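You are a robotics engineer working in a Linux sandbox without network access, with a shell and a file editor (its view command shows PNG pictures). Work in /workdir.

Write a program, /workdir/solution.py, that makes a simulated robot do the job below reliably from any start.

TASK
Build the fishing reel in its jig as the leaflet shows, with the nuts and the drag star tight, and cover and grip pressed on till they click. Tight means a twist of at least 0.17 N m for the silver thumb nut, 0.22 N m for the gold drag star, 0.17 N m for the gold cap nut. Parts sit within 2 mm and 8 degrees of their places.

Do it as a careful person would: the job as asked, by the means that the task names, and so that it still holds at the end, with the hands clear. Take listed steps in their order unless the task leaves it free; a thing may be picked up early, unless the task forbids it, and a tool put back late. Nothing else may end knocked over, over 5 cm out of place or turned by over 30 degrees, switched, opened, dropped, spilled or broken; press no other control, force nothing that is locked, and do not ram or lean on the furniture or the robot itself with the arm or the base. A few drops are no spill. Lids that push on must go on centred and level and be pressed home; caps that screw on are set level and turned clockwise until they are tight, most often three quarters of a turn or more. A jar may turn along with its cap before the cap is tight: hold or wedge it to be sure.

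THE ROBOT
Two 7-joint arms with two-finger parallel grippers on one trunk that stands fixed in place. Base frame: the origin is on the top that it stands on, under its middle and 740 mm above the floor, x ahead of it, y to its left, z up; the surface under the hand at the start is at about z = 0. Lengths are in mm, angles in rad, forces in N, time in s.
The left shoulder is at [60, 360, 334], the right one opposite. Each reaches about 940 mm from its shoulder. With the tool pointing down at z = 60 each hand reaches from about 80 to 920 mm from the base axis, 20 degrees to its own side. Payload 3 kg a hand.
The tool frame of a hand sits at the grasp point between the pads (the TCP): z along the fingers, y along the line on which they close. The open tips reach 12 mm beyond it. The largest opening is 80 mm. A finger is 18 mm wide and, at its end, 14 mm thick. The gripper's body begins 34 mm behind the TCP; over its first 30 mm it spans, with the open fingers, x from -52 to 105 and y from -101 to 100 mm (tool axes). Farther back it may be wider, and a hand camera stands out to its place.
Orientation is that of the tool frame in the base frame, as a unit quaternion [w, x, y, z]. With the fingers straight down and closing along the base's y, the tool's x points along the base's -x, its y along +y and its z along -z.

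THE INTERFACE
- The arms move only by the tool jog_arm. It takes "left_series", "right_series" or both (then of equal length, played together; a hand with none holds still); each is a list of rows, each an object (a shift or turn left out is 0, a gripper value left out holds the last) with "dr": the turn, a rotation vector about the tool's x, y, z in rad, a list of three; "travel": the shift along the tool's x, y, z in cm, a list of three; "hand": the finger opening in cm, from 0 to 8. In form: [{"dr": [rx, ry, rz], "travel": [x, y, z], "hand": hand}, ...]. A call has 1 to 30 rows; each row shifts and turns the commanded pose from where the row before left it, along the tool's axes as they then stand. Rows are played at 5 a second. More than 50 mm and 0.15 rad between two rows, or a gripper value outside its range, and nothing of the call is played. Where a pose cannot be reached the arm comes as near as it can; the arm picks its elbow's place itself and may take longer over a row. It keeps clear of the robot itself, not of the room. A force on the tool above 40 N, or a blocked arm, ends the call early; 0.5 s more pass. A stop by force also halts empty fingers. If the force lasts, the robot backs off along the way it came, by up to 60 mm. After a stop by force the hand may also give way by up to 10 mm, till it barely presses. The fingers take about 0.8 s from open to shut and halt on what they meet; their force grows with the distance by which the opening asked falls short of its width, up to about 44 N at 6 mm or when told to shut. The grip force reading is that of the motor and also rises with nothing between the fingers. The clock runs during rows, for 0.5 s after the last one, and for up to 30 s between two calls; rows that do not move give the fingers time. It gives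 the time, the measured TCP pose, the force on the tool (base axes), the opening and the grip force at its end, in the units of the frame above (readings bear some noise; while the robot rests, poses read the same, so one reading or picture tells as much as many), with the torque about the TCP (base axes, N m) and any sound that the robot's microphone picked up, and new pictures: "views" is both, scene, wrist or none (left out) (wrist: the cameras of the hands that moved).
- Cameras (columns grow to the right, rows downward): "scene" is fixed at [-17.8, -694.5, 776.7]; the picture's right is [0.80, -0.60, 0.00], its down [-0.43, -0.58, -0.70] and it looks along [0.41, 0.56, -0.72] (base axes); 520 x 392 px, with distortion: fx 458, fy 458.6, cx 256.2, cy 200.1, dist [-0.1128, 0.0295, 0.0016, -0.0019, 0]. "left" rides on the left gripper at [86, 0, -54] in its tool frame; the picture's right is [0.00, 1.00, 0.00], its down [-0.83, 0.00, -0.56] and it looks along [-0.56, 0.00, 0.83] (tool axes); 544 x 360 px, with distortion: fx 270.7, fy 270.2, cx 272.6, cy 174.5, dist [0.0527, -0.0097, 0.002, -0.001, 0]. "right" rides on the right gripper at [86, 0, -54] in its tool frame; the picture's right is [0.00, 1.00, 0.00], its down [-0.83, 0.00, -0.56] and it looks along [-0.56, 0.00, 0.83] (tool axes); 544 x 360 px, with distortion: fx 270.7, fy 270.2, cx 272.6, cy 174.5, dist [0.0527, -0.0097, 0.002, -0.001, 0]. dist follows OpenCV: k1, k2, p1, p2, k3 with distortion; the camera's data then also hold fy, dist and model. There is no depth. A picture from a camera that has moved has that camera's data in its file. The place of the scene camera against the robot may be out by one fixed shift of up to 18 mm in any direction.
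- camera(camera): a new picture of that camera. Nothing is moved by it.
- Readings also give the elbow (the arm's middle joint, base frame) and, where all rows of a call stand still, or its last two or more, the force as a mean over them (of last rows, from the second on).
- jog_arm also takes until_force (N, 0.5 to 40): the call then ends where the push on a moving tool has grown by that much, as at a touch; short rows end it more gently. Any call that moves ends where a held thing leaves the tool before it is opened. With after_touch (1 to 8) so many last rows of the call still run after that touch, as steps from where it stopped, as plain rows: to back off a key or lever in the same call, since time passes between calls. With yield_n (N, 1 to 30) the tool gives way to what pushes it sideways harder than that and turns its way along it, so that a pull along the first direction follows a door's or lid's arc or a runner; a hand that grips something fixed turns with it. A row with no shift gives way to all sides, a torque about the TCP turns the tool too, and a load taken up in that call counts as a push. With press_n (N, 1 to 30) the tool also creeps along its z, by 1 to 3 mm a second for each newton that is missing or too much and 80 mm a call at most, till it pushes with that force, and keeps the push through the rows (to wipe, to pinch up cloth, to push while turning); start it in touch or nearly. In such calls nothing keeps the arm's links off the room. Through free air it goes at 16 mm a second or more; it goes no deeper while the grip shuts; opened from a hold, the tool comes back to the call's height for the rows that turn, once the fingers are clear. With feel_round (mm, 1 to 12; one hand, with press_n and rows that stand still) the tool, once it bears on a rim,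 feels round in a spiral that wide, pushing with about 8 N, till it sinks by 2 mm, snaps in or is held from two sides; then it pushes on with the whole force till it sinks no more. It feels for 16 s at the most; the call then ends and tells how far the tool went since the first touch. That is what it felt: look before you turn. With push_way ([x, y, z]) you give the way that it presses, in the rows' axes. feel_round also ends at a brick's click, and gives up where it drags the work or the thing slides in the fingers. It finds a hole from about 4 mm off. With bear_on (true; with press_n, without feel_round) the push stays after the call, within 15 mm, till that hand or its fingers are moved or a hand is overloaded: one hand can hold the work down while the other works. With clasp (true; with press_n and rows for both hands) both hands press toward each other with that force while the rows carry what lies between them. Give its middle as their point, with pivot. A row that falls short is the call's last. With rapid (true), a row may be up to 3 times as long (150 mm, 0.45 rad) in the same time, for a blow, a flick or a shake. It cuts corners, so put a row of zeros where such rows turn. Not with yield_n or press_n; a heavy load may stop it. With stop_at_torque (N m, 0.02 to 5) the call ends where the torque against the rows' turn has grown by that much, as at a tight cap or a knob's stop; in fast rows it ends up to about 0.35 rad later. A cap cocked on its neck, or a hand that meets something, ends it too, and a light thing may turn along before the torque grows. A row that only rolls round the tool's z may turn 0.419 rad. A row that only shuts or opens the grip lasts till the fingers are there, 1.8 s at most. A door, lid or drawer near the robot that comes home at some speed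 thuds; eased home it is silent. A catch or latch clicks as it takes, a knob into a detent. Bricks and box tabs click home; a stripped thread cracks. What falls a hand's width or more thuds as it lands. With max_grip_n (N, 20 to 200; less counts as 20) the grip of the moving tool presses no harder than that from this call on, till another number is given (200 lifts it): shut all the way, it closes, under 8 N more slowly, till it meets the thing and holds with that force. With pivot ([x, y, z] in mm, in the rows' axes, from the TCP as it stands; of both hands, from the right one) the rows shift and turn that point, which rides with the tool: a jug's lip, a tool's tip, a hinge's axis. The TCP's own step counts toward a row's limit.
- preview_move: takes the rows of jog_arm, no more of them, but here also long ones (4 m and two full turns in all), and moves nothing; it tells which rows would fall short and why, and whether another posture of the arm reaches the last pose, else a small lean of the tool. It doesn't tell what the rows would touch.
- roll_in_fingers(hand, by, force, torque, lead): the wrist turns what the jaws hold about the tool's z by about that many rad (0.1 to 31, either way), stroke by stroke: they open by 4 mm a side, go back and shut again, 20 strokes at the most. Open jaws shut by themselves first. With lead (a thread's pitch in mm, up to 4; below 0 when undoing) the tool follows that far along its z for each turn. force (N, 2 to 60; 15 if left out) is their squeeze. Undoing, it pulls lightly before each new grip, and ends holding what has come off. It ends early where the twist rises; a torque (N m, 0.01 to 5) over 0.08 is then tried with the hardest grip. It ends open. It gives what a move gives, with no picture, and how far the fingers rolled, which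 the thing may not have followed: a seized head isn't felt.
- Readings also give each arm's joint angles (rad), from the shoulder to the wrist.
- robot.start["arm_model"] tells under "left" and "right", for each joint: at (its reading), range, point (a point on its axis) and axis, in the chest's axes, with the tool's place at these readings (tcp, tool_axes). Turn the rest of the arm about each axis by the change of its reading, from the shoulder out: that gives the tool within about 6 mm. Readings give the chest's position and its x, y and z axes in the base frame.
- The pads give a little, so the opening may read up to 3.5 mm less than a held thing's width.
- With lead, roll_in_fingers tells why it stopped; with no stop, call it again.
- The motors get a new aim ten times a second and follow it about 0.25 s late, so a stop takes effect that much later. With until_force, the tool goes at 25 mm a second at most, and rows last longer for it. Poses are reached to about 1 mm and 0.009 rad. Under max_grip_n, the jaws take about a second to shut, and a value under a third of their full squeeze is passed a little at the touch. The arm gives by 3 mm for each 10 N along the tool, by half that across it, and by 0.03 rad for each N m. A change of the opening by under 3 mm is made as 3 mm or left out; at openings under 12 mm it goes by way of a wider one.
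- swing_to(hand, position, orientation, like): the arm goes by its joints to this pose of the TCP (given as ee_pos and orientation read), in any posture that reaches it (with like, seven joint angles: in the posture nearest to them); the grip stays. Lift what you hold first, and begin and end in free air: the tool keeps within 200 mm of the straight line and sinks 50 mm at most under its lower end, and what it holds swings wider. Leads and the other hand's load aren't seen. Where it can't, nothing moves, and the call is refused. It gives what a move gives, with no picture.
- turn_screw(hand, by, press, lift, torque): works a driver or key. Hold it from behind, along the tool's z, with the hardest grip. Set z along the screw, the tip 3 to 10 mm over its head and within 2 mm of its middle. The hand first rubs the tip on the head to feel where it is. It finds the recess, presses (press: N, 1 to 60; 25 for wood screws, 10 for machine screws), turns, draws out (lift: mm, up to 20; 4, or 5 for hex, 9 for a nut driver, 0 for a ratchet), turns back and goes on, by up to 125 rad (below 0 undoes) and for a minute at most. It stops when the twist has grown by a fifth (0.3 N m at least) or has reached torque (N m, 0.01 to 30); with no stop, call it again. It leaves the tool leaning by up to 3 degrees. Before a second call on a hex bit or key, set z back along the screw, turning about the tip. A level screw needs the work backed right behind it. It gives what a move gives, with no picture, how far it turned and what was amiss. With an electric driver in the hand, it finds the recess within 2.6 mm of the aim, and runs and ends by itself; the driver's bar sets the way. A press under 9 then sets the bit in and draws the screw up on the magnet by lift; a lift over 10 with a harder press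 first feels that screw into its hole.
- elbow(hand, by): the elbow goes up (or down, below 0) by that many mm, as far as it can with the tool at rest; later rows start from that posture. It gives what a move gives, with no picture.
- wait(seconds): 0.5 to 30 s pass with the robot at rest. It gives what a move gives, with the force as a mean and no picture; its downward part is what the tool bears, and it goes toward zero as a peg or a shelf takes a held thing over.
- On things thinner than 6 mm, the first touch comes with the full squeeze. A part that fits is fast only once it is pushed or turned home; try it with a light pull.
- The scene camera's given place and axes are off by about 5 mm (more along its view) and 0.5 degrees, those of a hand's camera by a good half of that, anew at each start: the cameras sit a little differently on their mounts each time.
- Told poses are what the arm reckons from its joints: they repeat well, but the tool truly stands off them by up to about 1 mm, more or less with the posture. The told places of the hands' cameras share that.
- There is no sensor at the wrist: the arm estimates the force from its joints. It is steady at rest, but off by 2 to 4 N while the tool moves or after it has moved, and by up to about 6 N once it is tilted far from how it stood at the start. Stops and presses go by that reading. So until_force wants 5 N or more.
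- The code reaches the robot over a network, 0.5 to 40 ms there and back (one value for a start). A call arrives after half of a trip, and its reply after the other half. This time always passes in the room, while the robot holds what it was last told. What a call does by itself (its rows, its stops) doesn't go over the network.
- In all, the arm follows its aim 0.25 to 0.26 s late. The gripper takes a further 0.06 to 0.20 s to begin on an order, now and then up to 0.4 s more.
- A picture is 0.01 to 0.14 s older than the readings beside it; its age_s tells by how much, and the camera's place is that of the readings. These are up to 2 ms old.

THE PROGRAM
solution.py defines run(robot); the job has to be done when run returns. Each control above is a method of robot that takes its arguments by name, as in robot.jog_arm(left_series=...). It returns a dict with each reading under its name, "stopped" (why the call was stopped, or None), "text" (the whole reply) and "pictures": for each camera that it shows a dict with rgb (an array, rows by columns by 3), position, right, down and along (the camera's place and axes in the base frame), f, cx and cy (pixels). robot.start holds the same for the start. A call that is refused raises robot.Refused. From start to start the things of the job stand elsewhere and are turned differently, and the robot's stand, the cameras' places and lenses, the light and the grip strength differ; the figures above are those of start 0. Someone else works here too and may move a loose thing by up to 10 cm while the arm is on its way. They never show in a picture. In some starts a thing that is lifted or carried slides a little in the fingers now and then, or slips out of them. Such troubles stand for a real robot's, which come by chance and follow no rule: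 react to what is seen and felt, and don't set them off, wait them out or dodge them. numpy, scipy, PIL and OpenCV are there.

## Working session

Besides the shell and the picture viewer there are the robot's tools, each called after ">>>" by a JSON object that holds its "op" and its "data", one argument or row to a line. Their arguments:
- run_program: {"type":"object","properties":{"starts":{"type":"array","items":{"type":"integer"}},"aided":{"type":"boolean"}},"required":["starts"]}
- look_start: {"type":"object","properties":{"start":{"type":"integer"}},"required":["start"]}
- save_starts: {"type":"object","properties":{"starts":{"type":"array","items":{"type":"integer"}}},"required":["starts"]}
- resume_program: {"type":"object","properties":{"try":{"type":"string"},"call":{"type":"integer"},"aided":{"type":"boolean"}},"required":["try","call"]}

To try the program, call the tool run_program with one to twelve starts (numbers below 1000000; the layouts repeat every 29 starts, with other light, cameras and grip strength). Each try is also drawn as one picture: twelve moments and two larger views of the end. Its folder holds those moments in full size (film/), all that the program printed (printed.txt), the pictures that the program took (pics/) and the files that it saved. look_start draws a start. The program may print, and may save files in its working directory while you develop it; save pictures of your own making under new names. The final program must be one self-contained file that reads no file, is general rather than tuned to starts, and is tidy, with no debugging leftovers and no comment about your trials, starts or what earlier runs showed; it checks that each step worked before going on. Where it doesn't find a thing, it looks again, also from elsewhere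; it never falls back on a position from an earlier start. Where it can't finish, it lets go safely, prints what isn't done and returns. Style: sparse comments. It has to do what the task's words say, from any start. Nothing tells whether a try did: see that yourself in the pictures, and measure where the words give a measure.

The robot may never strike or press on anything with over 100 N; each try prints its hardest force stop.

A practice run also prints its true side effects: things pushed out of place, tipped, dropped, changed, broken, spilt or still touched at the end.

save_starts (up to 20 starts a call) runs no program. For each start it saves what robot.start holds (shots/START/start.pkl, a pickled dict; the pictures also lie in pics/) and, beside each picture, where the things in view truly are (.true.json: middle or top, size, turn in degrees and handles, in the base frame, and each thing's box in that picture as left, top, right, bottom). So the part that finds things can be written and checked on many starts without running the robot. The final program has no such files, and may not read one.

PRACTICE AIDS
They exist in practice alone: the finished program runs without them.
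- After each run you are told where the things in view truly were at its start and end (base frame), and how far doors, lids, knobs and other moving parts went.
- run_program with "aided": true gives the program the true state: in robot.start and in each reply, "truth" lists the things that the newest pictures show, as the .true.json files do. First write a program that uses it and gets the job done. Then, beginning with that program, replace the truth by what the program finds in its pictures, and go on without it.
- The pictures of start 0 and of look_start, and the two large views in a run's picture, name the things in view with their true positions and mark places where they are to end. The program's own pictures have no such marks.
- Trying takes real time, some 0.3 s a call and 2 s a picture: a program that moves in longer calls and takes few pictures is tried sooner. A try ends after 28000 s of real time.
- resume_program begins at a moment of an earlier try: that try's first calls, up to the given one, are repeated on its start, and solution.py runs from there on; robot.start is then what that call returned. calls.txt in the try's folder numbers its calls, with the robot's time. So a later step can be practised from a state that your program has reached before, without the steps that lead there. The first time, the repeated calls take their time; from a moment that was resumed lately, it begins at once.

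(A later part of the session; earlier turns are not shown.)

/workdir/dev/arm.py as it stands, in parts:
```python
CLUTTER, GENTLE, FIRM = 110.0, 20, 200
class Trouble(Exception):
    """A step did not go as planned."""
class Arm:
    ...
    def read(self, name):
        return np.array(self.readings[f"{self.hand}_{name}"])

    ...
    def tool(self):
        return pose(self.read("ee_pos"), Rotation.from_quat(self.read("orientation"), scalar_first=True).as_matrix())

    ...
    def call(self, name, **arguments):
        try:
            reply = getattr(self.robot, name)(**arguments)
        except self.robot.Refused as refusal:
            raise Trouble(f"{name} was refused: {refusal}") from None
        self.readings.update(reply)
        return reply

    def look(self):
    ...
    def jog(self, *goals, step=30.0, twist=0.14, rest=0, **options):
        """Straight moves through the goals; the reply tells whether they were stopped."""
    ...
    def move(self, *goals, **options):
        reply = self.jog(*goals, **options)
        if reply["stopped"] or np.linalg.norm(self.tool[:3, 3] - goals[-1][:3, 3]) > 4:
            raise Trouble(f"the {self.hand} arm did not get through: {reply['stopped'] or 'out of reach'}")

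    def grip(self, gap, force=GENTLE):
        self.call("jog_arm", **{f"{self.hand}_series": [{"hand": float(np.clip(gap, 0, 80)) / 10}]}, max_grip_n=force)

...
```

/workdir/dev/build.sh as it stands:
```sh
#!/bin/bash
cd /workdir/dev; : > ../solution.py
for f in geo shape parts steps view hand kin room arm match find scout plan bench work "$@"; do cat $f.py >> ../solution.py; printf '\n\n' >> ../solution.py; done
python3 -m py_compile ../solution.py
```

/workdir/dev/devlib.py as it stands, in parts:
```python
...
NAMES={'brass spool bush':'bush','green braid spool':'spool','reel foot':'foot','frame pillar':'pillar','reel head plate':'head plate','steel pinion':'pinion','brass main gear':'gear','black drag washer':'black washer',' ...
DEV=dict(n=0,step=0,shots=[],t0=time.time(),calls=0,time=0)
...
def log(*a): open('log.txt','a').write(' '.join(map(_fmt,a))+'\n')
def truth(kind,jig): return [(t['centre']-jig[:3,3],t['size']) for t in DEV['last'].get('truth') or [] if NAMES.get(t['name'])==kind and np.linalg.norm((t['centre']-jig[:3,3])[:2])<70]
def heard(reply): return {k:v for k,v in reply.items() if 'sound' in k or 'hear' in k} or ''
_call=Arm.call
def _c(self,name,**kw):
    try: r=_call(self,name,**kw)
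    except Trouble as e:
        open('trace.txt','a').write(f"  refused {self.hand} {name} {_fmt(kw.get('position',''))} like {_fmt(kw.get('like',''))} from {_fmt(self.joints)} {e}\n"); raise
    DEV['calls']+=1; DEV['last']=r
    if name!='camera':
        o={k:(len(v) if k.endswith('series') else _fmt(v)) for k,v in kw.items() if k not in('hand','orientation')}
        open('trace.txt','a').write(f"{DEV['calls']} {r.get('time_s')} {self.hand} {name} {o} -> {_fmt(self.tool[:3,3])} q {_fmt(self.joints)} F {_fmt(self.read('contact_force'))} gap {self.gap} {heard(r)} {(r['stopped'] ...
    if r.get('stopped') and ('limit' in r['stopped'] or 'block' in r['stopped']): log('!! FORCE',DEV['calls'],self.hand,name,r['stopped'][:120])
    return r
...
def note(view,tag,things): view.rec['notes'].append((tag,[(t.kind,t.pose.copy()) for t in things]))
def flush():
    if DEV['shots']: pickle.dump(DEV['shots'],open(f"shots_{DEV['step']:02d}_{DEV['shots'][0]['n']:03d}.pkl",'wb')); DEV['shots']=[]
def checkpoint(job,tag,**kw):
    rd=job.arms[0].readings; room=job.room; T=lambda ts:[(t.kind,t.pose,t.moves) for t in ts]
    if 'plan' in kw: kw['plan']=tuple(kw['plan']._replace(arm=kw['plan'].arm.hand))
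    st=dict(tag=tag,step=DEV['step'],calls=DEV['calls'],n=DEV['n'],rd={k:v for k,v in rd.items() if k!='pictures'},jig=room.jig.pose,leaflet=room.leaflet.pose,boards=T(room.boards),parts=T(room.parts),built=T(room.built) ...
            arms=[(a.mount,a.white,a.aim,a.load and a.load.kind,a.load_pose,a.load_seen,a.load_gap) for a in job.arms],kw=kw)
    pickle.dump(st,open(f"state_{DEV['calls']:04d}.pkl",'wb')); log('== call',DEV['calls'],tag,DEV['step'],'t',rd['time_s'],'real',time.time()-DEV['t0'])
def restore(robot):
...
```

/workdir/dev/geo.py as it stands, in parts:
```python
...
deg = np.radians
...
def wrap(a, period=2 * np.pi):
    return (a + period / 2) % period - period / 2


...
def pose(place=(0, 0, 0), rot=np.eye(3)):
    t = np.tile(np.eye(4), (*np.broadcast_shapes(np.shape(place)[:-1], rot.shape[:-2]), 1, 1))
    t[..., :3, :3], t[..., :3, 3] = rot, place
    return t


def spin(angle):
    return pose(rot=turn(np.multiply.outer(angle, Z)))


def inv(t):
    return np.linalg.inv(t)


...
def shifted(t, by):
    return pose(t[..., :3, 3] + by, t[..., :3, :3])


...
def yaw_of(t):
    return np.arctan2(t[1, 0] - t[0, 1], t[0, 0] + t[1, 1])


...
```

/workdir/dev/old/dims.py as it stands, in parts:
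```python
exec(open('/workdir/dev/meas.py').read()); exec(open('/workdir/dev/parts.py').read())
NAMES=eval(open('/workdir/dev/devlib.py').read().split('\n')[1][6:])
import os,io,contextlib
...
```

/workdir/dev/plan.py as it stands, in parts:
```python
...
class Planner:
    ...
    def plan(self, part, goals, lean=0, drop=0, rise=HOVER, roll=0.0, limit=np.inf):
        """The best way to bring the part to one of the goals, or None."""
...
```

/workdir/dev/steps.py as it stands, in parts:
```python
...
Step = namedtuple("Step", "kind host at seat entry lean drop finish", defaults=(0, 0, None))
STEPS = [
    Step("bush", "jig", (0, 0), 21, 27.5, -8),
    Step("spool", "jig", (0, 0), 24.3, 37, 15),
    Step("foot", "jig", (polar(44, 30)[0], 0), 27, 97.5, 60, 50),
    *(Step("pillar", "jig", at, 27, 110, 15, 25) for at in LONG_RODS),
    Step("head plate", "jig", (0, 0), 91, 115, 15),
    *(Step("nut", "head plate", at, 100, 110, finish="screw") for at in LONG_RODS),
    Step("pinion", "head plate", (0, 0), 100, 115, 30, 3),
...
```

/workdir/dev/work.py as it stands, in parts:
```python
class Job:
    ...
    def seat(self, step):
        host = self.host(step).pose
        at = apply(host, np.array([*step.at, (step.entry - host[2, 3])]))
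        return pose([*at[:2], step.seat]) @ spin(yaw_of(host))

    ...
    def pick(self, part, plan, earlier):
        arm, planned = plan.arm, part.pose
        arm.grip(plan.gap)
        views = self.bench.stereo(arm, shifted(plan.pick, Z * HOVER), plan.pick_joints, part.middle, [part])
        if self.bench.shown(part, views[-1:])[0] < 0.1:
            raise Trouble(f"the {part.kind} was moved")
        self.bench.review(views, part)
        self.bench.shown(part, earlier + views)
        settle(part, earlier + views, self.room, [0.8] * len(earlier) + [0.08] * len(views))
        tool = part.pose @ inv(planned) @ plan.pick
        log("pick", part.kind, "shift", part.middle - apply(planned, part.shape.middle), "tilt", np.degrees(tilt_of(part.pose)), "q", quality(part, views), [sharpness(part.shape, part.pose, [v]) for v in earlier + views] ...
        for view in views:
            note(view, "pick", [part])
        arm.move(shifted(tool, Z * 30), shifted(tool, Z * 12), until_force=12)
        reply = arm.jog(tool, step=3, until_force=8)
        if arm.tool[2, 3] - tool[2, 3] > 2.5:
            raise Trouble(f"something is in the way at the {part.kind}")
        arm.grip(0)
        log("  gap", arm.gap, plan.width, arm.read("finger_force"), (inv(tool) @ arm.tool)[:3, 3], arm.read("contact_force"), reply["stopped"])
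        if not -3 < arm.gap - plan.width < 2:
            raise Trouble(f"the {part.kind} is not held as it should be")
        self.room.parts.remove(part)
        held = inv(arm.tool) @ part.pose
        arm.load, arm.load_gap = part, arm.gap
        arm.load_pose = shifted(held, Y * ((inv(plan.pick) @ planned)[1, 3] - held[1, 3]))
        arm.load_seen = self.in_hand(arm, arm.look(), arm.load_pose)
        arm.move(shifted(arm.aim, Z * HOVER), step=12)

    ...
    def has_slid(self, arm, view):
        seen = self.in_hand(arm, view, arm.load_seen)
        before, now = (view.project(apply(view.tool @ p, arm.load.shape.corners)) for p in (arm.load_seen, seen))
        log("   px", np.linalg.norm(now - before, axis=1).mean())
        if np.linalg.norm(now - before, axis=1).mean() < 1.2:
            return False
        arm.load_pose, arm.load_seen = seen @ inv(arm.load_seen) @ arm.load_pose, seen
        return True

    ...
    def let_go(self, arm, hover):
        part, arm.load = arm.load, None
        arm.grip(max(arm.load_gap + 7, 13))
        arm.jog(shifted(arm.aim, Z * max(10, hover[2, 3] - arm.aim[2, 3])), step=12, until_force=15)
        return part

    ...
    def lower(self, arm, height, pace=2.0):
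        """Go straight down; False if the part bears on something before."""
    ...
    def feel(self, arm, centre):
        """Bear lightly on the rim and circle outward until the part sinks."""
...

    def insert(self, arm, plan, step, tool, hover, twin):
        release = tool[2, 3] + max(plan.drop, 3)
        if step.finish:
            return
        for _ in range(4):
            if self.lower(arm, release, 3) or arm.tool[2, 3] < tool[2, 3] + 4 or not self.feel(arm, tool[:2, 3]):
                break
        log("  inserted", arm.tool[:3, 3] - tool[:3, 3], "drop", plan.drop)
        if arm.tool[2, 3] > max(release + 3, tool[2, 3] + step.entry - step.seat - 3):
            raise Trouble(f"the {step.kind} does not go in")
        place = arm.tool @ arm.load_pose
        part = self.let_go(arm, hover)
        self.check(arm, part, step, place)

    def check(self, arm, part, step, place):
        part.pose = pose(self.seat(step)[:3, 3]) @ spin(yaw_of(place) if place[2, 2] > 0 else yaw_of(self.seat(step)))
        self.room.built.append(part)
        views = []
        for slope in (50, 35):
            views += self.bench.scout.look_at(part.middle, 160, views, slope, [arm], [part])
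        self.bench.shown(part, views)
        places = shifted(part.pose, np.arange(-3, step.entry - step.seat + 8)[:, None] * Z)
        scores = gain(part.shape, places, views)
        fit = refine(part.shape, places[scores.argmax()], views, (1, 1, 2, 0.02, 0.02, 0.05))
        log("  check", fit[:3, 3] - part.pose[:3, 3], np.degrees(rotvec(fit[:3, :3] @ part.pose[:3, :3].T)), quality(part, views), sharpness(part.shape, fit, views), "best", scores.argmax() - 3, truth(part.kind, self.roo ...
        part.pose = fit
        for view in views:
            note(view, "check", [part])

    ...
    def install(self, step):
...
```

```bash
cd /workdir/dev
tail -1 ../runs/021_start2/calls.txt
python3 - <<'E'
s=open('work.py').read()
old=s[s.index("    def insert(self"):s.index("    def check(self")]
new='''    def stroke(self, arm, axis, start, begin, end, sink):
        """Take hold at one angle and turn clockwise toward the other; returns the angle reached, if the twist stopped it."""
        def at(angle):
            return shifted(axis @ spin(-angle) @ inv(axis) @ start, -Z * sink * max(0, angle - begin) / (end - begin))

        def arc(a, b):
            return [at(angle) for angle in np.linspace(a, b, 2 + int(abs(a - b) / 0.39))[1:]]

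        arm.grip(arm.gap + 7)
        arm.move(*arc(self.angle, begin - 0.07), at(begin), twist=0.4)
        arm.grip(0, FIRM)
        reply = arm.jog(*arc(begin, end), twist=0.13, stop_at_torque=0.28)
        self.angle = begin + wrap(yaw_of(at(begin) @ inv(arm.tool)) - (end - begin) / 2) + (end - begin) / 2
        return bool(reply["stopped"])

    def screw(self, arm, step, tool, stroke, period, pitch):
        axis = pose((arm.aim @ arm.load_pose)[:3, 3])
        start, arm.load, self.angle, total, quick = arm.aim, None, 0.0, 0.0, 0
        while total < 12 * 2 * np.pi and quick < 3:
            begin = self.angle % period if period else 0.0
            stopped = self.stroke(arm, axis, start, begin, stroke, 0.5 + pitch * (stroke - begin) / 2 / np.pi)
            turned = self.angle - begin
            total, quick = total + turned, (quick + 1) * (stopped and turned < 0.22)
            start = shifted(start, -Z * min(pitch * turned / 2 / np.pi, start[2, 3] - tool[2, 3]))
            arm.look()
            log("   stroke", np.degrees(begin), np.degrees(turned), stopped, total / 2 / np.pi, arm.gap, arm.read("contact_force"), arm.tool[2, 3] - tool[2, 3], yaws(step.kind, arm))

    def insert(self, arm, plan, step, tool, hover, twin):
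        release = tool[2, 3] + (max(plan.drop, 3) if not step.finish else 0)
        for _ in range(4):
            if self.lower(arm, release, 2) or arm.tool[2, 3] < tool[2, 3] + max(4, step.entry - step.seat - 1.5) or not self.feel(arm, tool[:2, 3]):
                break
        log("  inserted", arm.tool[:3, 3] - tool[:3, 3], "drop", plan.drop, yaws(step.kind, arm))
        if arm.tool[2, 3] > max(release + 3, tool[2, 3] + step.entry - step.seat - 1.5):
            raise Trouble(f"the {step.kind} does not go in")
        place, part = arm.tool @ arm.load_pose, arm.load
        checkpoint(self, "in", plan=plan, twin=twin, tool=tool, hover=hover)
        if step.finish == "screw":
            arm.jog(shifted(arm.aim, Z * (arm.tool[2, 3] - arm.aim[2, 3] - 1)))
            self.screw(arm, step, tool, deg(76), deg(72) * (step.kind == "star"), 1.0)
            arm.load = part
        self.let_go(arm, hover)
        self.check(arm, part, step, place)

'''
s=s.replace(old,new)
s=s.replace("""        if np.linalg.norm(now - before, axis=1).mean() < 1.2:""","""        if np.linalg.norm(now - before, axis=1).mean() < 120:""")
s=s.replace("        part.pose = fit\n        for view in views:\n            note(view, \"check\", [part])","        for view in views:\n            note(view, \"check\", [part])")
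open('work.py','w').write(s)
s=open('steps.py').read()
s=s.replace('Step("nut", "head plate", at, 100, 110, finish','Step("nut", "head plate", at, 101.5, 111, finish')
open('steps.py','w').write(s)
s=open('devlib.py').read()
s=s.replace("def heard(reply): return {k:v for k,v in reply.items() if 'sound' in k or 'hear' in k} or ''","""def heard(reply): return {k:v for k,v in reply.items() if not k.startswith(('left','right','chest','stopped','time_s','text','pictures','truth'))} or ''
def yaws(kind,arm): return [(t['centre'],t['yaw'],t['tilt']) for t in DEV.get('truth') or [] if NAMES.get(t['name'])==kind and np.linalg.norm((t['centre']-arm.tool[:3,3]))<60]""")
s=s.replace("DEV['calls']+=1; DEV['last']=r","DEV['calls']+=1; DEV['last']=r; DEV['truth']=r.get('truth') or DEV.get('truth')")
open('devlib.py','w').write(s)
E
cat > exp.py <<'E'
def run(robot):
    try:
        job,st=restore(robot); k=st['kw']; arm=k['plan'].arm; DEV['calls']=1091; arm.aim=arm.tool
        part=job.let_go(arm,k['hover']); part.pose=job.seat(STEPS[6]); job.room.built.append(part); DEV['step']=7
        while DEV['step']<14:
            job.arms[0].call('wait',seconds=0.5); checkpoint(job,'step'); job.install(STEPS[DEV['step']]); flush(); DEV['step']+=1
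        job.arms[0].call('wait',seconds=0.5); checkpoint(job,'step')
    except Exception: log(traceback.format_exc())
    flush()
E
./build.sh devlib exp
```

```text
1091 1449.7 s jog_arm
```

>>> {"op": "resume_program", "data": {
  "try": "021_start2",
  "call": 1091,
  "aided": true
}}

```text
start 2: the program ran to its end; ended at 1576 s after 88 calls; force stops 0; side effects: none; picture: runs/022_start2/film.png
truly, at the start (base frame, mm): brass spool bush middle [233.0, 311.0, 8.0], turned -142.0 degrees; green braid spool middle [503.0, 306.0, 46.0], turned -27.0 degrees; reel foot middle [352.0, 301.0, 23.0], turned 59.0 degrees; frame pillar middle [290.0, 242.0, 42.0], turned -89.0 degrees; frame pillar middle [291.0, 187.0, 42.0], turned -89.0 degrees; reel head plate middle [409.0, 152.0, 48.0], turned -89.0 degrees; steel pinion middle [146.0, -110.0, 6.0], turned 53.0 degrees; brass main gear middle [510.0, -441.0, 5.0], turned 46.0 degrees; black drag washer middle [350.0, -140.0, 19.0], turned -90.0 degrees; steel drag washer middle [350.0, -210.0, 20.0], turned -90.0 degrees; black drag washer middle [350.0, -280.0, 19.0], turned -90.0 degrees; flanged drag sleeve middle [185.0, -312.0, 9.0], turned 101.0 degrees; crank arm middle [433.0, -104.0, 25.0], turned -133.0 degrees; silver thumb nut middle [220.0, 126.0, 7.0], turned -68.0 degrees; silver thumb nut middle [332.0, 407.0, 17.0], turned 109.0 degrees; black gear cover middle [426.0, -5.0, 13.0], turned -144.0 degrees
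truly, at the end (base frame, mm): green braid spool middle [285.0, 0.0, 70.0], turned 150.0 degrees; reel foot middle [330.0, 0.0, 60.0], turned 90.0 degrees; frame pillar middle [270.0, -41.0, 60.0], turned -16.0 degrees; reel head plate middle [285.0, 0.0, 129.0], turned -91.0 degrees; steel pinion middle [146.0, -110.0, 6.0], turned 53.0 degrees; brass main gear middle [510.0, -441.0, 5.0], turned 46.0 degrees; black drag washer middle [350.0, -140.0, 19.0], turned -90.0 degrees; steel drag washer middle [350.0, -210.0, 20.0], turned -90.0 degrees; black drag washer middle [350.0, -280.0, 19.0], turned -90.0 degrees; flanged drag sleeve middle [185.0, -312.0, 9.0], turned 101.0 degrees; crank arm middle [433.0, -104.0, 25.0], turned -133.0 degrees; silver thumb nut middle [271.0, 42.0, 109.0], turned 59.0 degrees; silver thumb nut middle [270.0, -41.0, 113.0], turned 49.0 degrees; black gear cover middle [426.0, -5.0, 13.0], turned -144.0 degrees; gold drag star middle [291.0, -419.0, 16.0], turned -59.0 degrees; gold cap nut middle [321.0, -91.0, 7.0], turned 37.0 degrees
```

```bash
cd /workdir/runs/; ls | tail -1; cat $(ls | tail -1)/log.txt | grep -v -E "in hand|   px" | cut -c1-230
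```

```text
022_start2
resumed entry 6 427 680.00 1449.70
== call 1094 step 7 t 1455.50 real 791.27
plan nut (331.02 406.91 17.82) 0.00 True 1.87 left drop 0.00 hold (0.00 0.00 15.00) lean 0.00 cpu 0.71
pick nut shift (0.19 -0.06 -1.14) tilt 0.00 q (0.73 2.00) (0.44 0.47 0.19 0.50 0.38)
  gap 24.10 25 18.60 (-0.17 -0.19 -0.02) (0.40 -0.10 2.30) None
  host head plate (-0.06 0.13 0.29) (0.03 -0.03 -0.03) (0.23 0.19)
== call 1130 entry 7 t 1505.80 real 846.55
   lower 7.88 (1.80 0.90 1.70) stopped in row 7 (left hand): the force on the tool changed  
   lower 5.88 (1.70 1.20 2.80) stopped in row 3 (left hand): the force on the tool changed  
  inserted (-0.28 -0.30 5.88) drop 0.00 (((269.00 -40.00 115.00) -65.00 0))
== call 1134 in 7 t 1510.90 real 868.99
   stroke 0.00 76.27 True 0.21 23.70 (3.50 0.60 0.40) 5.58 (((269.00 -40.00 115.00) -141.00 0))
   stroke 0.00 75.85 False 0.42 23.70 (-1.60 -2.80 0.20) 5.08 (((269.00 -40.00 114.00) 143.00 0))
   stroke 0.00 76.11 False 0.63 24.10 (-2.90 -1.90 3.30) 4.18 (((270.00 -41.00 114.00) 66.00 0))
   stroke 0.00 75.95 False 0.84 24.10 (-1.20 -0.80 0.60) 3.08 (((270.00 -41.00 114.00) -9.00 0))
   stroke 0.00 75.69 False 1.06 23.70 (-1.40 -4.00 3.40) 2.78 (((270.00 -40.00 114.00) -84.00 0))
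   stroke 0.00 75.69 False 1.27 24.10 (-3.40 -4.30 1.00) 2.18 (((270.00 -40.00 114.00) -161.00 0))
   stroke 0.00 75.44 False 1.47 24.10 (-3.10 -3.80 4.30) 1.58 (((270.00 -41.00 114.00) 125.00 0))
   stroke 0.00 75.69 False 1.69 23.70 (-4.50 -4.00 3.20) 0.88 (((271.00 -41.00 114.00) 49.00 0))
TROUBLE the left arm did not get through: out of reach
Traceback (most recent call last):
  File "solution.py", line 1889, in run
    job.arms[0].call('wait',seconds=0.5); checkpoint(job,'step'); job.install(STEPS[DEV['step']]); flush(); DEV['step']+=1
                                                                  ~~~~~~~~~~~^^^^^^^^^^^^^^^^^^^^
  File "solution.py", line 1814, in install
    raise Trouble(f"the {step.kind} is not in place")
<run_path>.Trouble: the nut is not in place
```

```bash
cd /workdir/runs/022_start2; awk '$1>=1131' trace.txt | cut -c1-235 | sed -e 's/left jog_arm//' -e "s/'left_series'/n/" | head -50
```

```text
1131 1507.7  {n: 8, 'until_force': '8'} -> (269.50 -40.00 124.40) q (1.05 0.12 0.04 2.56 0.00 0.47 0.56) F (1.80 0.90 1.70) gap 24.1  stopped in row 7 (left hand): the force on the tool changed by as much as was
1132 1508.8  {n: 3} -> (269.40 -40.40 122.50) q (1.05 0.12 0.04 2.56 -0.00 0.46 0.56) F (0.90 1.10 2.40) gap 24.1  
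1133 1510.0  {n: 3, 'until_force': '8'} -> (269.40 -40.40 122.40) q (1.05 0.12 0.04 2.56 -0.00 0.46 0.56) F (1.70 1.20 2.80) gap 24.1  stopped in row 3 (left hand): the force on the tool changed by as much as wa
1134 1510.9  {n: 2} -> (269.40 -40.50 122.40) q (1.05 0.12 0.04 2.56 -0.00 0.46 0.56) F (0.60 3.20 7.90) gap 24.1  
1135 1511.6  {n: 1} -> (269.40 -40.50 122.40) q (1.05 0.12 0.04 2.56 -0.00 0.46 0.56) F (1.20 2.20 5.20) gap 24.1  
1136 1512.8  {n: 1, 'max_grip_n': '20'} -> (269.40 -40.50 122.40) q (1.05 0.12 0.04 2.56 -0.00 0.46 0.56) F (1.70 1.50 2.20) gap 31.1  
1137 1513.7  {n: 2} -> (269.40 -40.50 122.40) q (1.04 0.12 0.04 2.56 -0.00 0.46 0.56) F (2.30 0.60 1.50) gap 31.1  
1138 1514.6  {n: 1, 'max_grip_n': '200'} -> (269.50 -40.50 122.40) q (1.04 0.12 0.04 2.56 -0.00 0.46 0.56) F (2.30 0.50 1.60) gap 23.7  
1139 1520.0  {n: 12, 'stop_at_torque': '0.28'} -> (268.70 -40.70 122.10) q (0.89 0.13 0.19 2.56 -0.06 0.46 -0.73) F (3.50 0.60 0.40) gap 23.7  stopped in row 12 (left hand): the torque grew by the amount asked; 
1141 1521.4  {n: 1, 'max_grip_n': '20'} -> (268.70 -40.70 122.00) q (0.89 0.13 0.19 2.56 -0.06 0.46 -0.73) F (3.50 1.10 0.10) gap 30.7  
1142 1522.9  {n: 5} -> (270.00 -40.10 121.70) q (1.00 0.13 0.09 2.56 -0.03 0.46 0.58) F (1.30 1.30 -0.60) gap 30.7  
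1143 1523.8  {n: 1, 'max_grip_n': '200'} -> (269.90 -40.60 121.80) q (0.99 0.13 0.09 2.56 -0.01 0.46 0.56) F (1.10 0.20 -1.30) gap 23.7  
1144 1526.7  {n: 12, 'stop_at_torque': '0.28'} -> (269.20 -41.30 121.60) q (0.84 0.13 0.24 2.56 -0.07 0.46 -0.72) F (-1.60 -2.80 0.20) gap 23.7  
1146 1528.1  {n: 1, 'max_grip_n': '20'} -> (269.20 -41.30 121.50) q (0.84 0.13 0.24 2.56 -0.07 0.46 -0.72) F (2.30 0.00 -2.20) gap 30.7  
1147 1529.6  {n: 5} -> (270.20 -40.40 120.90) q (0.95 0.13 0.13 2.56 -0.03 0.46 0.58) F (1.40 -0.20 0.20) gap 30.7  
1148 1530.7  {n: 1, 'max_grip_n': '200'} -> (269.90 -40.70 120.80) q (0.95 0.13 0.13 2.56 -0.03 0.46 0.58) F (0.20 -2.20 0.20) gap 24.1  
1149 1533.6  {n: 12, 'stop_at_torque': '0.28'} -> (269.30 -41.40 120.70) q (0.80 0.13 0.28 2.56 -0.09 0.46 -0.71) F (-2.90 -1.90 3.30) gap 24.1  
1151 1535.0  {n: 1, 'max_grip_n': '20'} -> (269.30 -41.40 120.60) q (0.80 0.13 0.28 2.56 -0.09 0.46 -0.71) F (0.90 0.50 1.00) gap 31.1  
1152 1536.5  {n: 5} -> (270.60 -39.90 119.80) q (0.91 0.13 0.17 2.56 -0.04 0.46 0.59) F (1.30 -0.60 0.40) gap 31.1  
1153 1537.4  {n: 1, 'max_grip_n': '200'} -> (270.30 -40.80 119.80) q (0.91 0.13 0.17 2.56 -0.04 0.46 0.58) F (0.40 -2.50 0.40) gap 24.1  
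1154 1540.3  {n: 12, 'stop_at_torque': '0.28'} -> (269.20 -41.60 119.60) q (0.76 0.14 0.32 2.56 -0.12 0.45 -0.68) F (-1.20 -0.80 0.60) gap 24.1  
1156 1541.3  {n: 1, 'max_grip_n': '20'} -> (270.50 -40.50 118.60) q (0.75 0.14 0.32 2.56 -0.10 0.46 -0.70) F (1.50 -0.60 -0.70) gap 31.1  
1157 1542.8  {n: 5} -> (271.30 -40.40 119.20) q (0.88 0.14 0.19 2.56 -0.06 0.46 0.60) F (1.90 0.40 0.10) gap 31.1  
1158 1543.7  {n: 1, 'max_grip_n': '200'} -> (270.70 -40.90 119.20) q (0.88 0.14 0.20 2.56 -0.06 0.46 0.60) F (1.20 -2.70 0.20) gap 23.7  
1159 1546.7  {n: 12, 'stop_at_torque': '0.28'} -> (269.20 -41.60 119.30) q (0.72 0.14 0.35 2.56 -0.12 0.46 -0.68) F (-1.40 -4.00 3.40) gap 23.7  
1161 1548.1  {n: 1, 'max_grip_n': '20'} -> (268.90 -41.90 119.00) q (0.73 0.14 0.35 2.56 -0.13 0.45 -0.67) F (2.40 0.40 3.10) gap 30.7  
1162 1549.6  {n: 5} -> (271.20 -40.20 118.60) q (0.85 0.14 0.22 2.56 -0.07 0.46 0.61) F (1.80 0.50 1.80) gap 30.7  
1163 1550.5  {n: 1, 'max_grip_n': '200'} -> (270.40 -41.10 118.50) q (0.85 0.14 0.22 2.55 -0.07 0.46 0.61) F (1.20 -2.10 2.00) gap 24.1  
1164 1553.4  {n: 12, 'stop_at_torque': '0.28'} -> (269.50 -41.40 118.70) q (0.69 0.15 0.38 2.56 -0.12 0.46 -0.68) F (-3.40 -4.30 1.00) gap 24.1  
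1166 1554.8  {n: 1, 'max_grip_n': '20'} -> (269.30 -41.70 118.30) q (0.69 0.15 0.38 2.55 -0.12 0.46 -0.67) F (1.00 1.40 -0.50) gap 31.1  
1167 1556.3  {n: 5} -> (271.40 -40.10 118.10) q (0.83 0.14 0.24 2.56 -0.08 0.46 0.61) F (1.40 1.60 0.40) gap 31.1  
1168 1557.2  {n: 1, 'max_grip_n': '200'} -> (270.80 -41.00 118.30) q (0.83 0.14 0.25 2.55 -0.08 0.46 0.62) F (-0.30 -0.60 0.70) gap 24.1  
1169 1560.1  {n: 12, 'stop_at_torque': '0.28'} -> (269.50 -42.00 118.10) q (0.67 0.15 0.40 2.55 -0.15 0.46 -0.65) F (-3.10 -3.80 4.30) gap 24.1  
1171 1561.9  {n: 1, 'max_grip_n': '20'} -> (269.10 -42.10 117.70) q (0.67 0.15 0.40 2.55 -0.15 0.45 -0.65) F (4.00 0.70 -0.10) gap 31.1  
1172 1563.4  {n: 5} -> (272.00 -39.60 117.50) q (0.81 0.14 0.27 2.56 -0.09 0.45 0.62) F (1.50 0.20 1.50) gap 31.1  
1173 1564.3  {n: 1, 'max_grip_n': '200'} -> (271.30 -41.10 117.50) q (0.81 0.14 0.27 2.56 -0.09 0.45 0.62) F (0.00 -2.50 1.90) gap 23.7  
1174 1569.2  {n: 12, 'stop_at_torque': '0.28'} -> (269.90 -41.80 117.40) q (0.64 0.15 0.43 2.55 -0.15 0.46 -0.66) F (-4.50 -4.00 3.20) gap 23.7  
1176 1571.0  {n: 1, 'max_grip_n': '20'} -> (269.50 -42.30 116.80) q (0.64 0.16 0.43 2.55 -0.16 0.46 -0.65) F (0.90 0.40 0.50) gap 30.7  
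1177 1572.5  {n: 5} -> (272.10 -40.00 116.40) q (0.79 0.15 0.28 2.55 -0.09 0.46 0.63) F (2.50 1.80 0.50) gap 30.7  
1178 1573.4  {n: 1, 'max_grip_n': '20'} -> (272.10 -40.00 116.30) q (0.79 0.15 0.28 2.55 -0.09 0.46 0.63) F (2.50 1.90 0.40) gap 37.7  
1179 1575.5  {n: 4, 'until_force': '15'} -> (272.30 -39.70 156.00) q (0.78 0.04 0.30 2.55 -0.02 0.56 0.57) F (1.60 -0.60 0.40) gap 37.7  
```

```bash
cd /workdir/runs/; grep "stop_at" 018_start2/trace.txt | awk 'NR%3==1' | grep -o "q ([^)]*)"; echo; grep "stop_at" 021_start2/trace.txt | awk 'NR%6==1' | grep -o "\-> .*) F"; grep -h "roll_in" 019_start2/trace.txt | awk 'NR%4==1' | grep -o "\-> .*) F"
```

```text
q (1.14 0.12 -0.05 2.56 0.02 0.46 0.38)
q (1.08 0.13 0.01 2.55 0.00 0.46 -0.31)
q (1.10 0.14 -0.01 2.56 0.01 0.44 0.39)
q (1.07 0.14 0.01 2.56 0.01 0.44 0.35)
q (0.87 0.15 0.21 2.56 -0.07 0.44 -0.77)
q (0.80 0.15 0.28 2.55 -0.09 0.44 -0.73)
q (0.87 0.15 0.20 2.55 -0.07 0.44 0.45)
q (0.79 0.15 0.28 2.55 -0.09 0.45 0.47)
q (0.74 0.15 0.33 2.56 -0.10 0.45 0.48)

-> (269.60 43.00 116.90) q (0.55 0.17 0.52 2.55 -0.18 0.45 -0.30) F
-> (270.00 42.70 116.40) q (0.61 0.16 0.46 2.55 -0.15 0.45 0.23) F
-> (269.80 42.80 116.40) q (0.48 0.17 0.57 2.55 -0.20 0.45 -0.57) F
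-> (270.50 42.10 116.80) q (0.60 0.16 0.47 2.55 -0.16 0.45 0.23) F
-> (270.30 42.00 116.80) q (0.59 0.16 0.47 2.55 -0.17 0.45 0.23) F
-> (270.10 43.10 117.10) q (0.44 0.18 0.61 2.55 -0.23 0.45 -0.77) F
-> (271.20 43.00 117.30) q (0.56 0.17 0.51 2.55 -0.20 0.45 -0.01) F
-> (270.50 42.20 116.80) q (0.57 0.16 0.49 2.56 -0.18 0.44 0.10) F
-> (270.40 42.70 117.10) q (0.77 0.15 0.30 2.55 -0.10 0.45 0.53) F
-> (270.80 42.60 116.80) q (0.71 0.15 0.36 2.55 -0.12 0.45 0.54) F
-> (271.20 42.80 116.60) q (0.68 0.16 0.39 2.55 -0.13 0.45 0.55) F
-> (271.90 43.50 116.60) q (0.66 0.16 0.41 2.55 -0.14 0.45 0.54) F
-> (270.80 42.90 117.10) q (0.53 0.17 0.53 2.55 -0.19 0.45 -0.31) F
```

```bash
cd /workdir/dev; python3 - <<'E'
s=open('work.py').read()
s=s.replace("""        arm.grip(arm.gap + 7)
        arm.move(*arc""","""        arm.grip(arm.gap + 7)
        arm.aim = arm.tool
        arm.move(*arc""")
open('work.py','w').write(s)
E
cat > exp.py <<'E'
def run(robot):
    try:
        job,st=restore(robot); k=st['kw']
        if st['tag']=='entry': job.insert(k['plan'].arm,k['plan'],STEPS[st['step']],k['tool'],k['hover'],k['twin']); flush(); DEV['step']+=1
        while DEV['step']<14:
            job.arms[0].call('wait',seconds=0.5); checkpoint(job,'step'); job.install(STEPS[DEV['step']]); flush(); DEV['step']+=1
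        job.arms[0].call('wait',seconds=0.5); checkpoint(job,'step')
    except Exception: log(traceback.format_exc())
    flush()
E
./build.sh devlib exp
```

```text
(no output)
```

>>> {"op": "resume_program", "data": {
  "try": "022_start2",
  "call": 1130,
  "aided": true
}}

```text
start 2: the program ran to its end; ended at 1574 s after 47 calls; force stops 0; side effects: none; picture: runs/023_start2/film.png
truly, at the start (base frame, mm): brass spool bush middle [233.0, 311.0, 8.0], turned -142.0 degrees; green braid spool middle [503.0, 306.0, 46.0], turned -27.0 degrees; reel foot middle [352.0, 301.0, 23.0], turned 59.0 degrees; frame pillar middle [290.0, 242.0, 42.0], turned -89.0 degrees; frame pillar middle [291.0, 187.0, 42.0], turned -89.0 degrees; reel head plate middle [409.0, 152.0, 48.0], turned -89.0 degrees; steel pinion middle [146.0, -110.0, 6.0], turned 53.0 degrees; brass main gear middle [510.0, -441.0, 5.0], turned 46.0 degrees; black drag washer middle [350.0, -140.0, 19.0], turned -90.0 degrees; steel drag washer middle [350.0, -210.0, 20.0], turned -90.0 degrees; black drag washer middle [350.0, -280.0, 19.0], turned -90.0 degrees; flanged drag sleeve middle [185.0, -312.0, 9.0], turned 101.0 degrees; crank arm middle [433.0, -104.0, 25.0], turned -133.0 degrees; silver thumb nut middle [220.0, 126.0, 7.0], turned -68.0 degrees; silver thumb nut middle [332.0, 407.0, 17.0], turned 109.0 degrees; black gear cover middle [426.0, -5.0, 13.0], turned -144.0 degrees
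truly, at the end (base frame, mm): green braid spool middle [285.0, 0.0, 70.0], turned 151.0 degrees; reel foot middle [329.0, 1.0, 60.0], turned 91.0 degrees; frame pillar middle [270.0, -40.0, 60.0], turned -15.0 degrees; reel head plate middle [285.0, 1.0, 129.0], turned -90.0 degrees; steel pinion middle [146.0, -110.0, 6.0], turned 53.0 degrees; brass main gear middle [510.0, -441.0, 5.0], turned 46.0 degrees; black drag washer middle [350.0, -140.0, 19.0], turned -90.0 degrees; steel drag washer middle [350.0, -210.0, 20.0], turned -90.0 degrees; black drag washer middle [350.0, -280.0, 19.0], turned -90.0 degrees; flanged drag sleeve middle [185.0, -312.0, 9.0], turned 101.0 degrees; crank arm middle [433.0, -104.0, 25.0], turned -133.0 degrees; silver thumb nut middle [270.0, 42.0, 109.0], turned 60.0 degrees; silver thumb nut middle [270.0, -41.0, 113.0], turned 107.0 degrees; black gear cover middle [426.0, -5.0, 13.0], turned -144.0 degrees; gold drag star middle [291.0, -419.0, 16.0], turned -59.0 degrees; gold cap nut middle [321.0, -91.0, 7.0], turned 37.0 degrees
```

```bash
cd /workdir/runs/; ls | tail -1; cat $(ls | tail -1)/log.txt | grep -v -E "in hand|   px" | cut -c1-230
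```

```text
023_start2
resumed entry 7 1130 1505.80 1505.80
   lower 8.38 (3.60 1.80 0.30) stopped in row 7 (left hand): the force on the tool changed  
   lower 5.58 (3.10 2.90 0.90) stopped in row 3 (left hand): the force on the tool changed  
  inserted (0.12 -0.60 5.58) drop 0.00 (((269.00 -40.00 115.00) -64.00 0))
== call 1134 in 7 t 1513.20 real 80.65
   stroke 0.00 76.11 False 0.21 24.10 (-1.40 -1.80 2.60) 4.28 (((269.00 -40.00 115.00) -140.00 0))
   stroke 0.00 75.85 False 0.42 23.70 (-2.70 -5.80 1.30) 3.98 (((270.00 -40.00 115.00) 144.00 0))
   stroke 0.00 76.01 False 0.63 24.10 (-1.00 -5.10 3.80) 3.38 (((271.00 -40.00 115.00) 85.00 1))
   stroke 0.00 75.85 False 0.84 24.10 (-1.40 -3.10 0.50) 3.18 (((270.00 -40.00 115.00) 19.00 1))
   stroke 0.00 76.01 False 1.06 24.10 (-0.60 -4.60 3.30) 3.58 (((270.00 -40.00 115.00) -51.00 1))
   stroke 0.00 75.85 False 1.27 24.10 (-1.40 -4.70 3.40) 2.98 (((271.00 -40.00 115.00) -118.00 1))
   stroke 0.00 75.37 False 1.48 24.10 (-2.20 -2.40 3.70) 3.38 (((272.00 -41.00 114.00) 177.00 1))
   stroke 0.00 76.43 False 1.69 24.10 (-1.30 -2.30 2.80) 1.68 (((270.00 -41.00 113.00) 107.00 0))
Traceback (most recent call last):
  File "solution.py", line 1888, in run
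    if st['tag']=='entry': job.insert(k['plan'].arm,k['plan'],STEPS[st['step']],k['tool'],k['hover'],k['twin']); flush(); DEV['step']+=1
                           ~~~~~~~~~~^^^^^^^^^^^^^^^^^^^^^^^^^^^^^^^^^^^^^^^^^^^^^^^^^^^^^^^^^^^^^^^^^^^^^^^^^^
  File "solution.py", line 1759, in insert
    self.screw(arm, step, tool, deg(76), deg(72) * (step.kind == "star"), 1.0)
    ~~~~~~~~~~^^^^^^^^^^^^^^^^^^^^^^^^^^^^^^^^^^^^^^^^^^^^^^^^^^^^^^^^^^^^^^^^
  File "solution.py", line 1740, in screw
    stopped = self.stroke(arm, axis, start, begin, stroke, 0.5 + pitch * (stroke - begin) / 2 / np.pi)
  File "solution.py", line 1729, in stroke
    arm.move(*arc(self.angle, begin - 0.07), at(begin), twist=0.4)
    ~~~~~~~~^^^^^^^^^^^^^^^^^^^^^^^^^^^^^^^^^^^^^^^^^^^^^^^^^^^^^^
  File "solution.py", line 812, in move
    reply = self.jog(*goals, **options)
  File "solution.py", line 800, in jog
    reply = self.call("jog_arm", **{f"{self.hand}_series": rows[i:i + 30]}, **options)
  File "solution.py", line 1833, in _c
    try: r=_call(self,name,**kw)
           ~~~~~^^^^^^^^^^^^^^^^
  File "solution.py", line 769, in call
    raise Trouble(f"{name} was refused: {refusal}") from None
<run_path>.Trouble: jog_arm was refused: row 1 steps farther than a row can; nothing moved
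```

```bash
cd /workdir/dev; python3 - <<'E'
s=open('work.py').read()
s=s.replace("int(abs(a - b) / 0.39))","int(abs(a - b) / 0.13))").replace("at(begin), twist=0.4)","at(begin))").replace("twist=0.13, stop_at","stop_at")
s=s.replace("""    def screw(self, arm, step, tool, stroke, period, pitch):
        axis = pose((arm.aim @ arm.load_pose)[:3, 3])
        start, arm.load, self.angle, total, quick = arm.aim, None, 0.0, 0.0, 0""","""    def screw(self, arm, step, tool, stroke, period, pitch):
        axis, start = self.seat(step), shifted(tool, Z * (arm.tool[2, 3] - tool[2, 3]))
        arm.load, self.angle, total, quick = None, 0.0, 0.0, 0""")
s=s.replace("self.screw(arm, step, tool, deg(76)","self.screw(arm, step, self.seat(step) @ twin @ plan.hold, deg(76)").replace("0.5 + pitch *","0.3 + pitch *")
s=s.replace("""            arm.jog(shifted(arm.aim, Z * (arm.tool[2, 3] - arm.aim[2, 3] - 1)))\n""","")
open('work.py','w').write(s)
E
./build.sh devlib exp
```

```text
(no output)
```

>>> {"op": "resume_program", "data": {
  "try": "022_start2",
  "call": 1130,
  "aided": true
}}

```text
start 2: the program ran to its end; ended at 2200 s after 447 calls; force stops 0; side effects: none; picture: runs/024_start2/film.png
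truly, at the start (base frame, mm): brass spool bush middle [233.0, 311.0, 8.0], turned -142.0 degrees; green braid spool middle [503.0, 306.0, 46.0], turned -27.0 degrees; reel foot middle [352.0, 301.0, 23.0], turned 59.0 degrees; frame pillar middle [290.0, 242.0, 42.0], turned -89.0 degrees; frame pillar middle [291.0, 187.0, 42.0], turned -89.0 degrees; reel head plate middle [409.0, 152.0, 48.0], turned -89.0 degrees; steel pinion middle [146.0, -110.0, 6.0], turned 53.0 degrees; brass main gear middle [510.0, -441.0, 5.0], turned 46.0 degrees; black drag washer middle [350.0, -140.0, 19.0], turned -90.0 degrees; steel drag washer middle [350.0, -210.0, 20.0], turned -90.0 degrees; black drag washer middle [350.0, -280.0, 19.0], turned -90.0 degrees; flanged drag sleeve middle [185.0, -312.0, 9.0], turned 101.0 degrees; crank arm middle [433.0, -104.0, 25.0], turned -133.0 degrees; silver thumb nut middle [220.0, 126.0, 7.0], turned -68.0 degrees; silver thumb nut middle [332.0, 407.0, 17.0], turned 109.0 degrees; black gear cover middle [426.0, -5.0, 13.0], turned -144.0 degrees
truly, at the end (base frame, mm): green braid spool middle [285.0, 1.0, 70.0], turned 148.0 degrees; reel foot middle [329.0, -1.0, 60.0], turned 88.0 degrees; frame pillar middle [272.0, 43.0, 60.0], turned 21.0 degrees; frame pillar middle [268.0, -39.0, 60.0], turned -18.0 degrees; reel head plate middle [285.0, 1.0, 129.0], turned -93.0 degrees; steel pinion middle [285.0, 1.0, 108.0], turned 156.0 degrees; brass main gear middle [260.0, 2.0, 107.0], turned 13.0 degrees; black drag washer middle [260.0, 3.0, 118.0], turned -60.0 degrees; steel drag washer middle [260.0, 2.0, 116.0], turned -52.0 degrees; black drag washer middle [260.0, 2.0, 113.0], turned -82.0 degrees; flanged drag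 sleeve middle [259.0, 2.0, 128.0], turned 34.0 degrees; crank arm middle [433.0, -104.0, 25.0], turned -133.0 degrees; silver thumb nut middle [272.0, 43.0, 109.0], turned 57.0 degrees; silver thumb nut middle [268.0, -40.0, 109.0], turned -92.0 degrees; black gear cover middle [426.0, -5.0, 13.0], turned -144.0 degrees; gold drag star middle [291.0, -419.0, 16.0], turned -59.0 degrees
```

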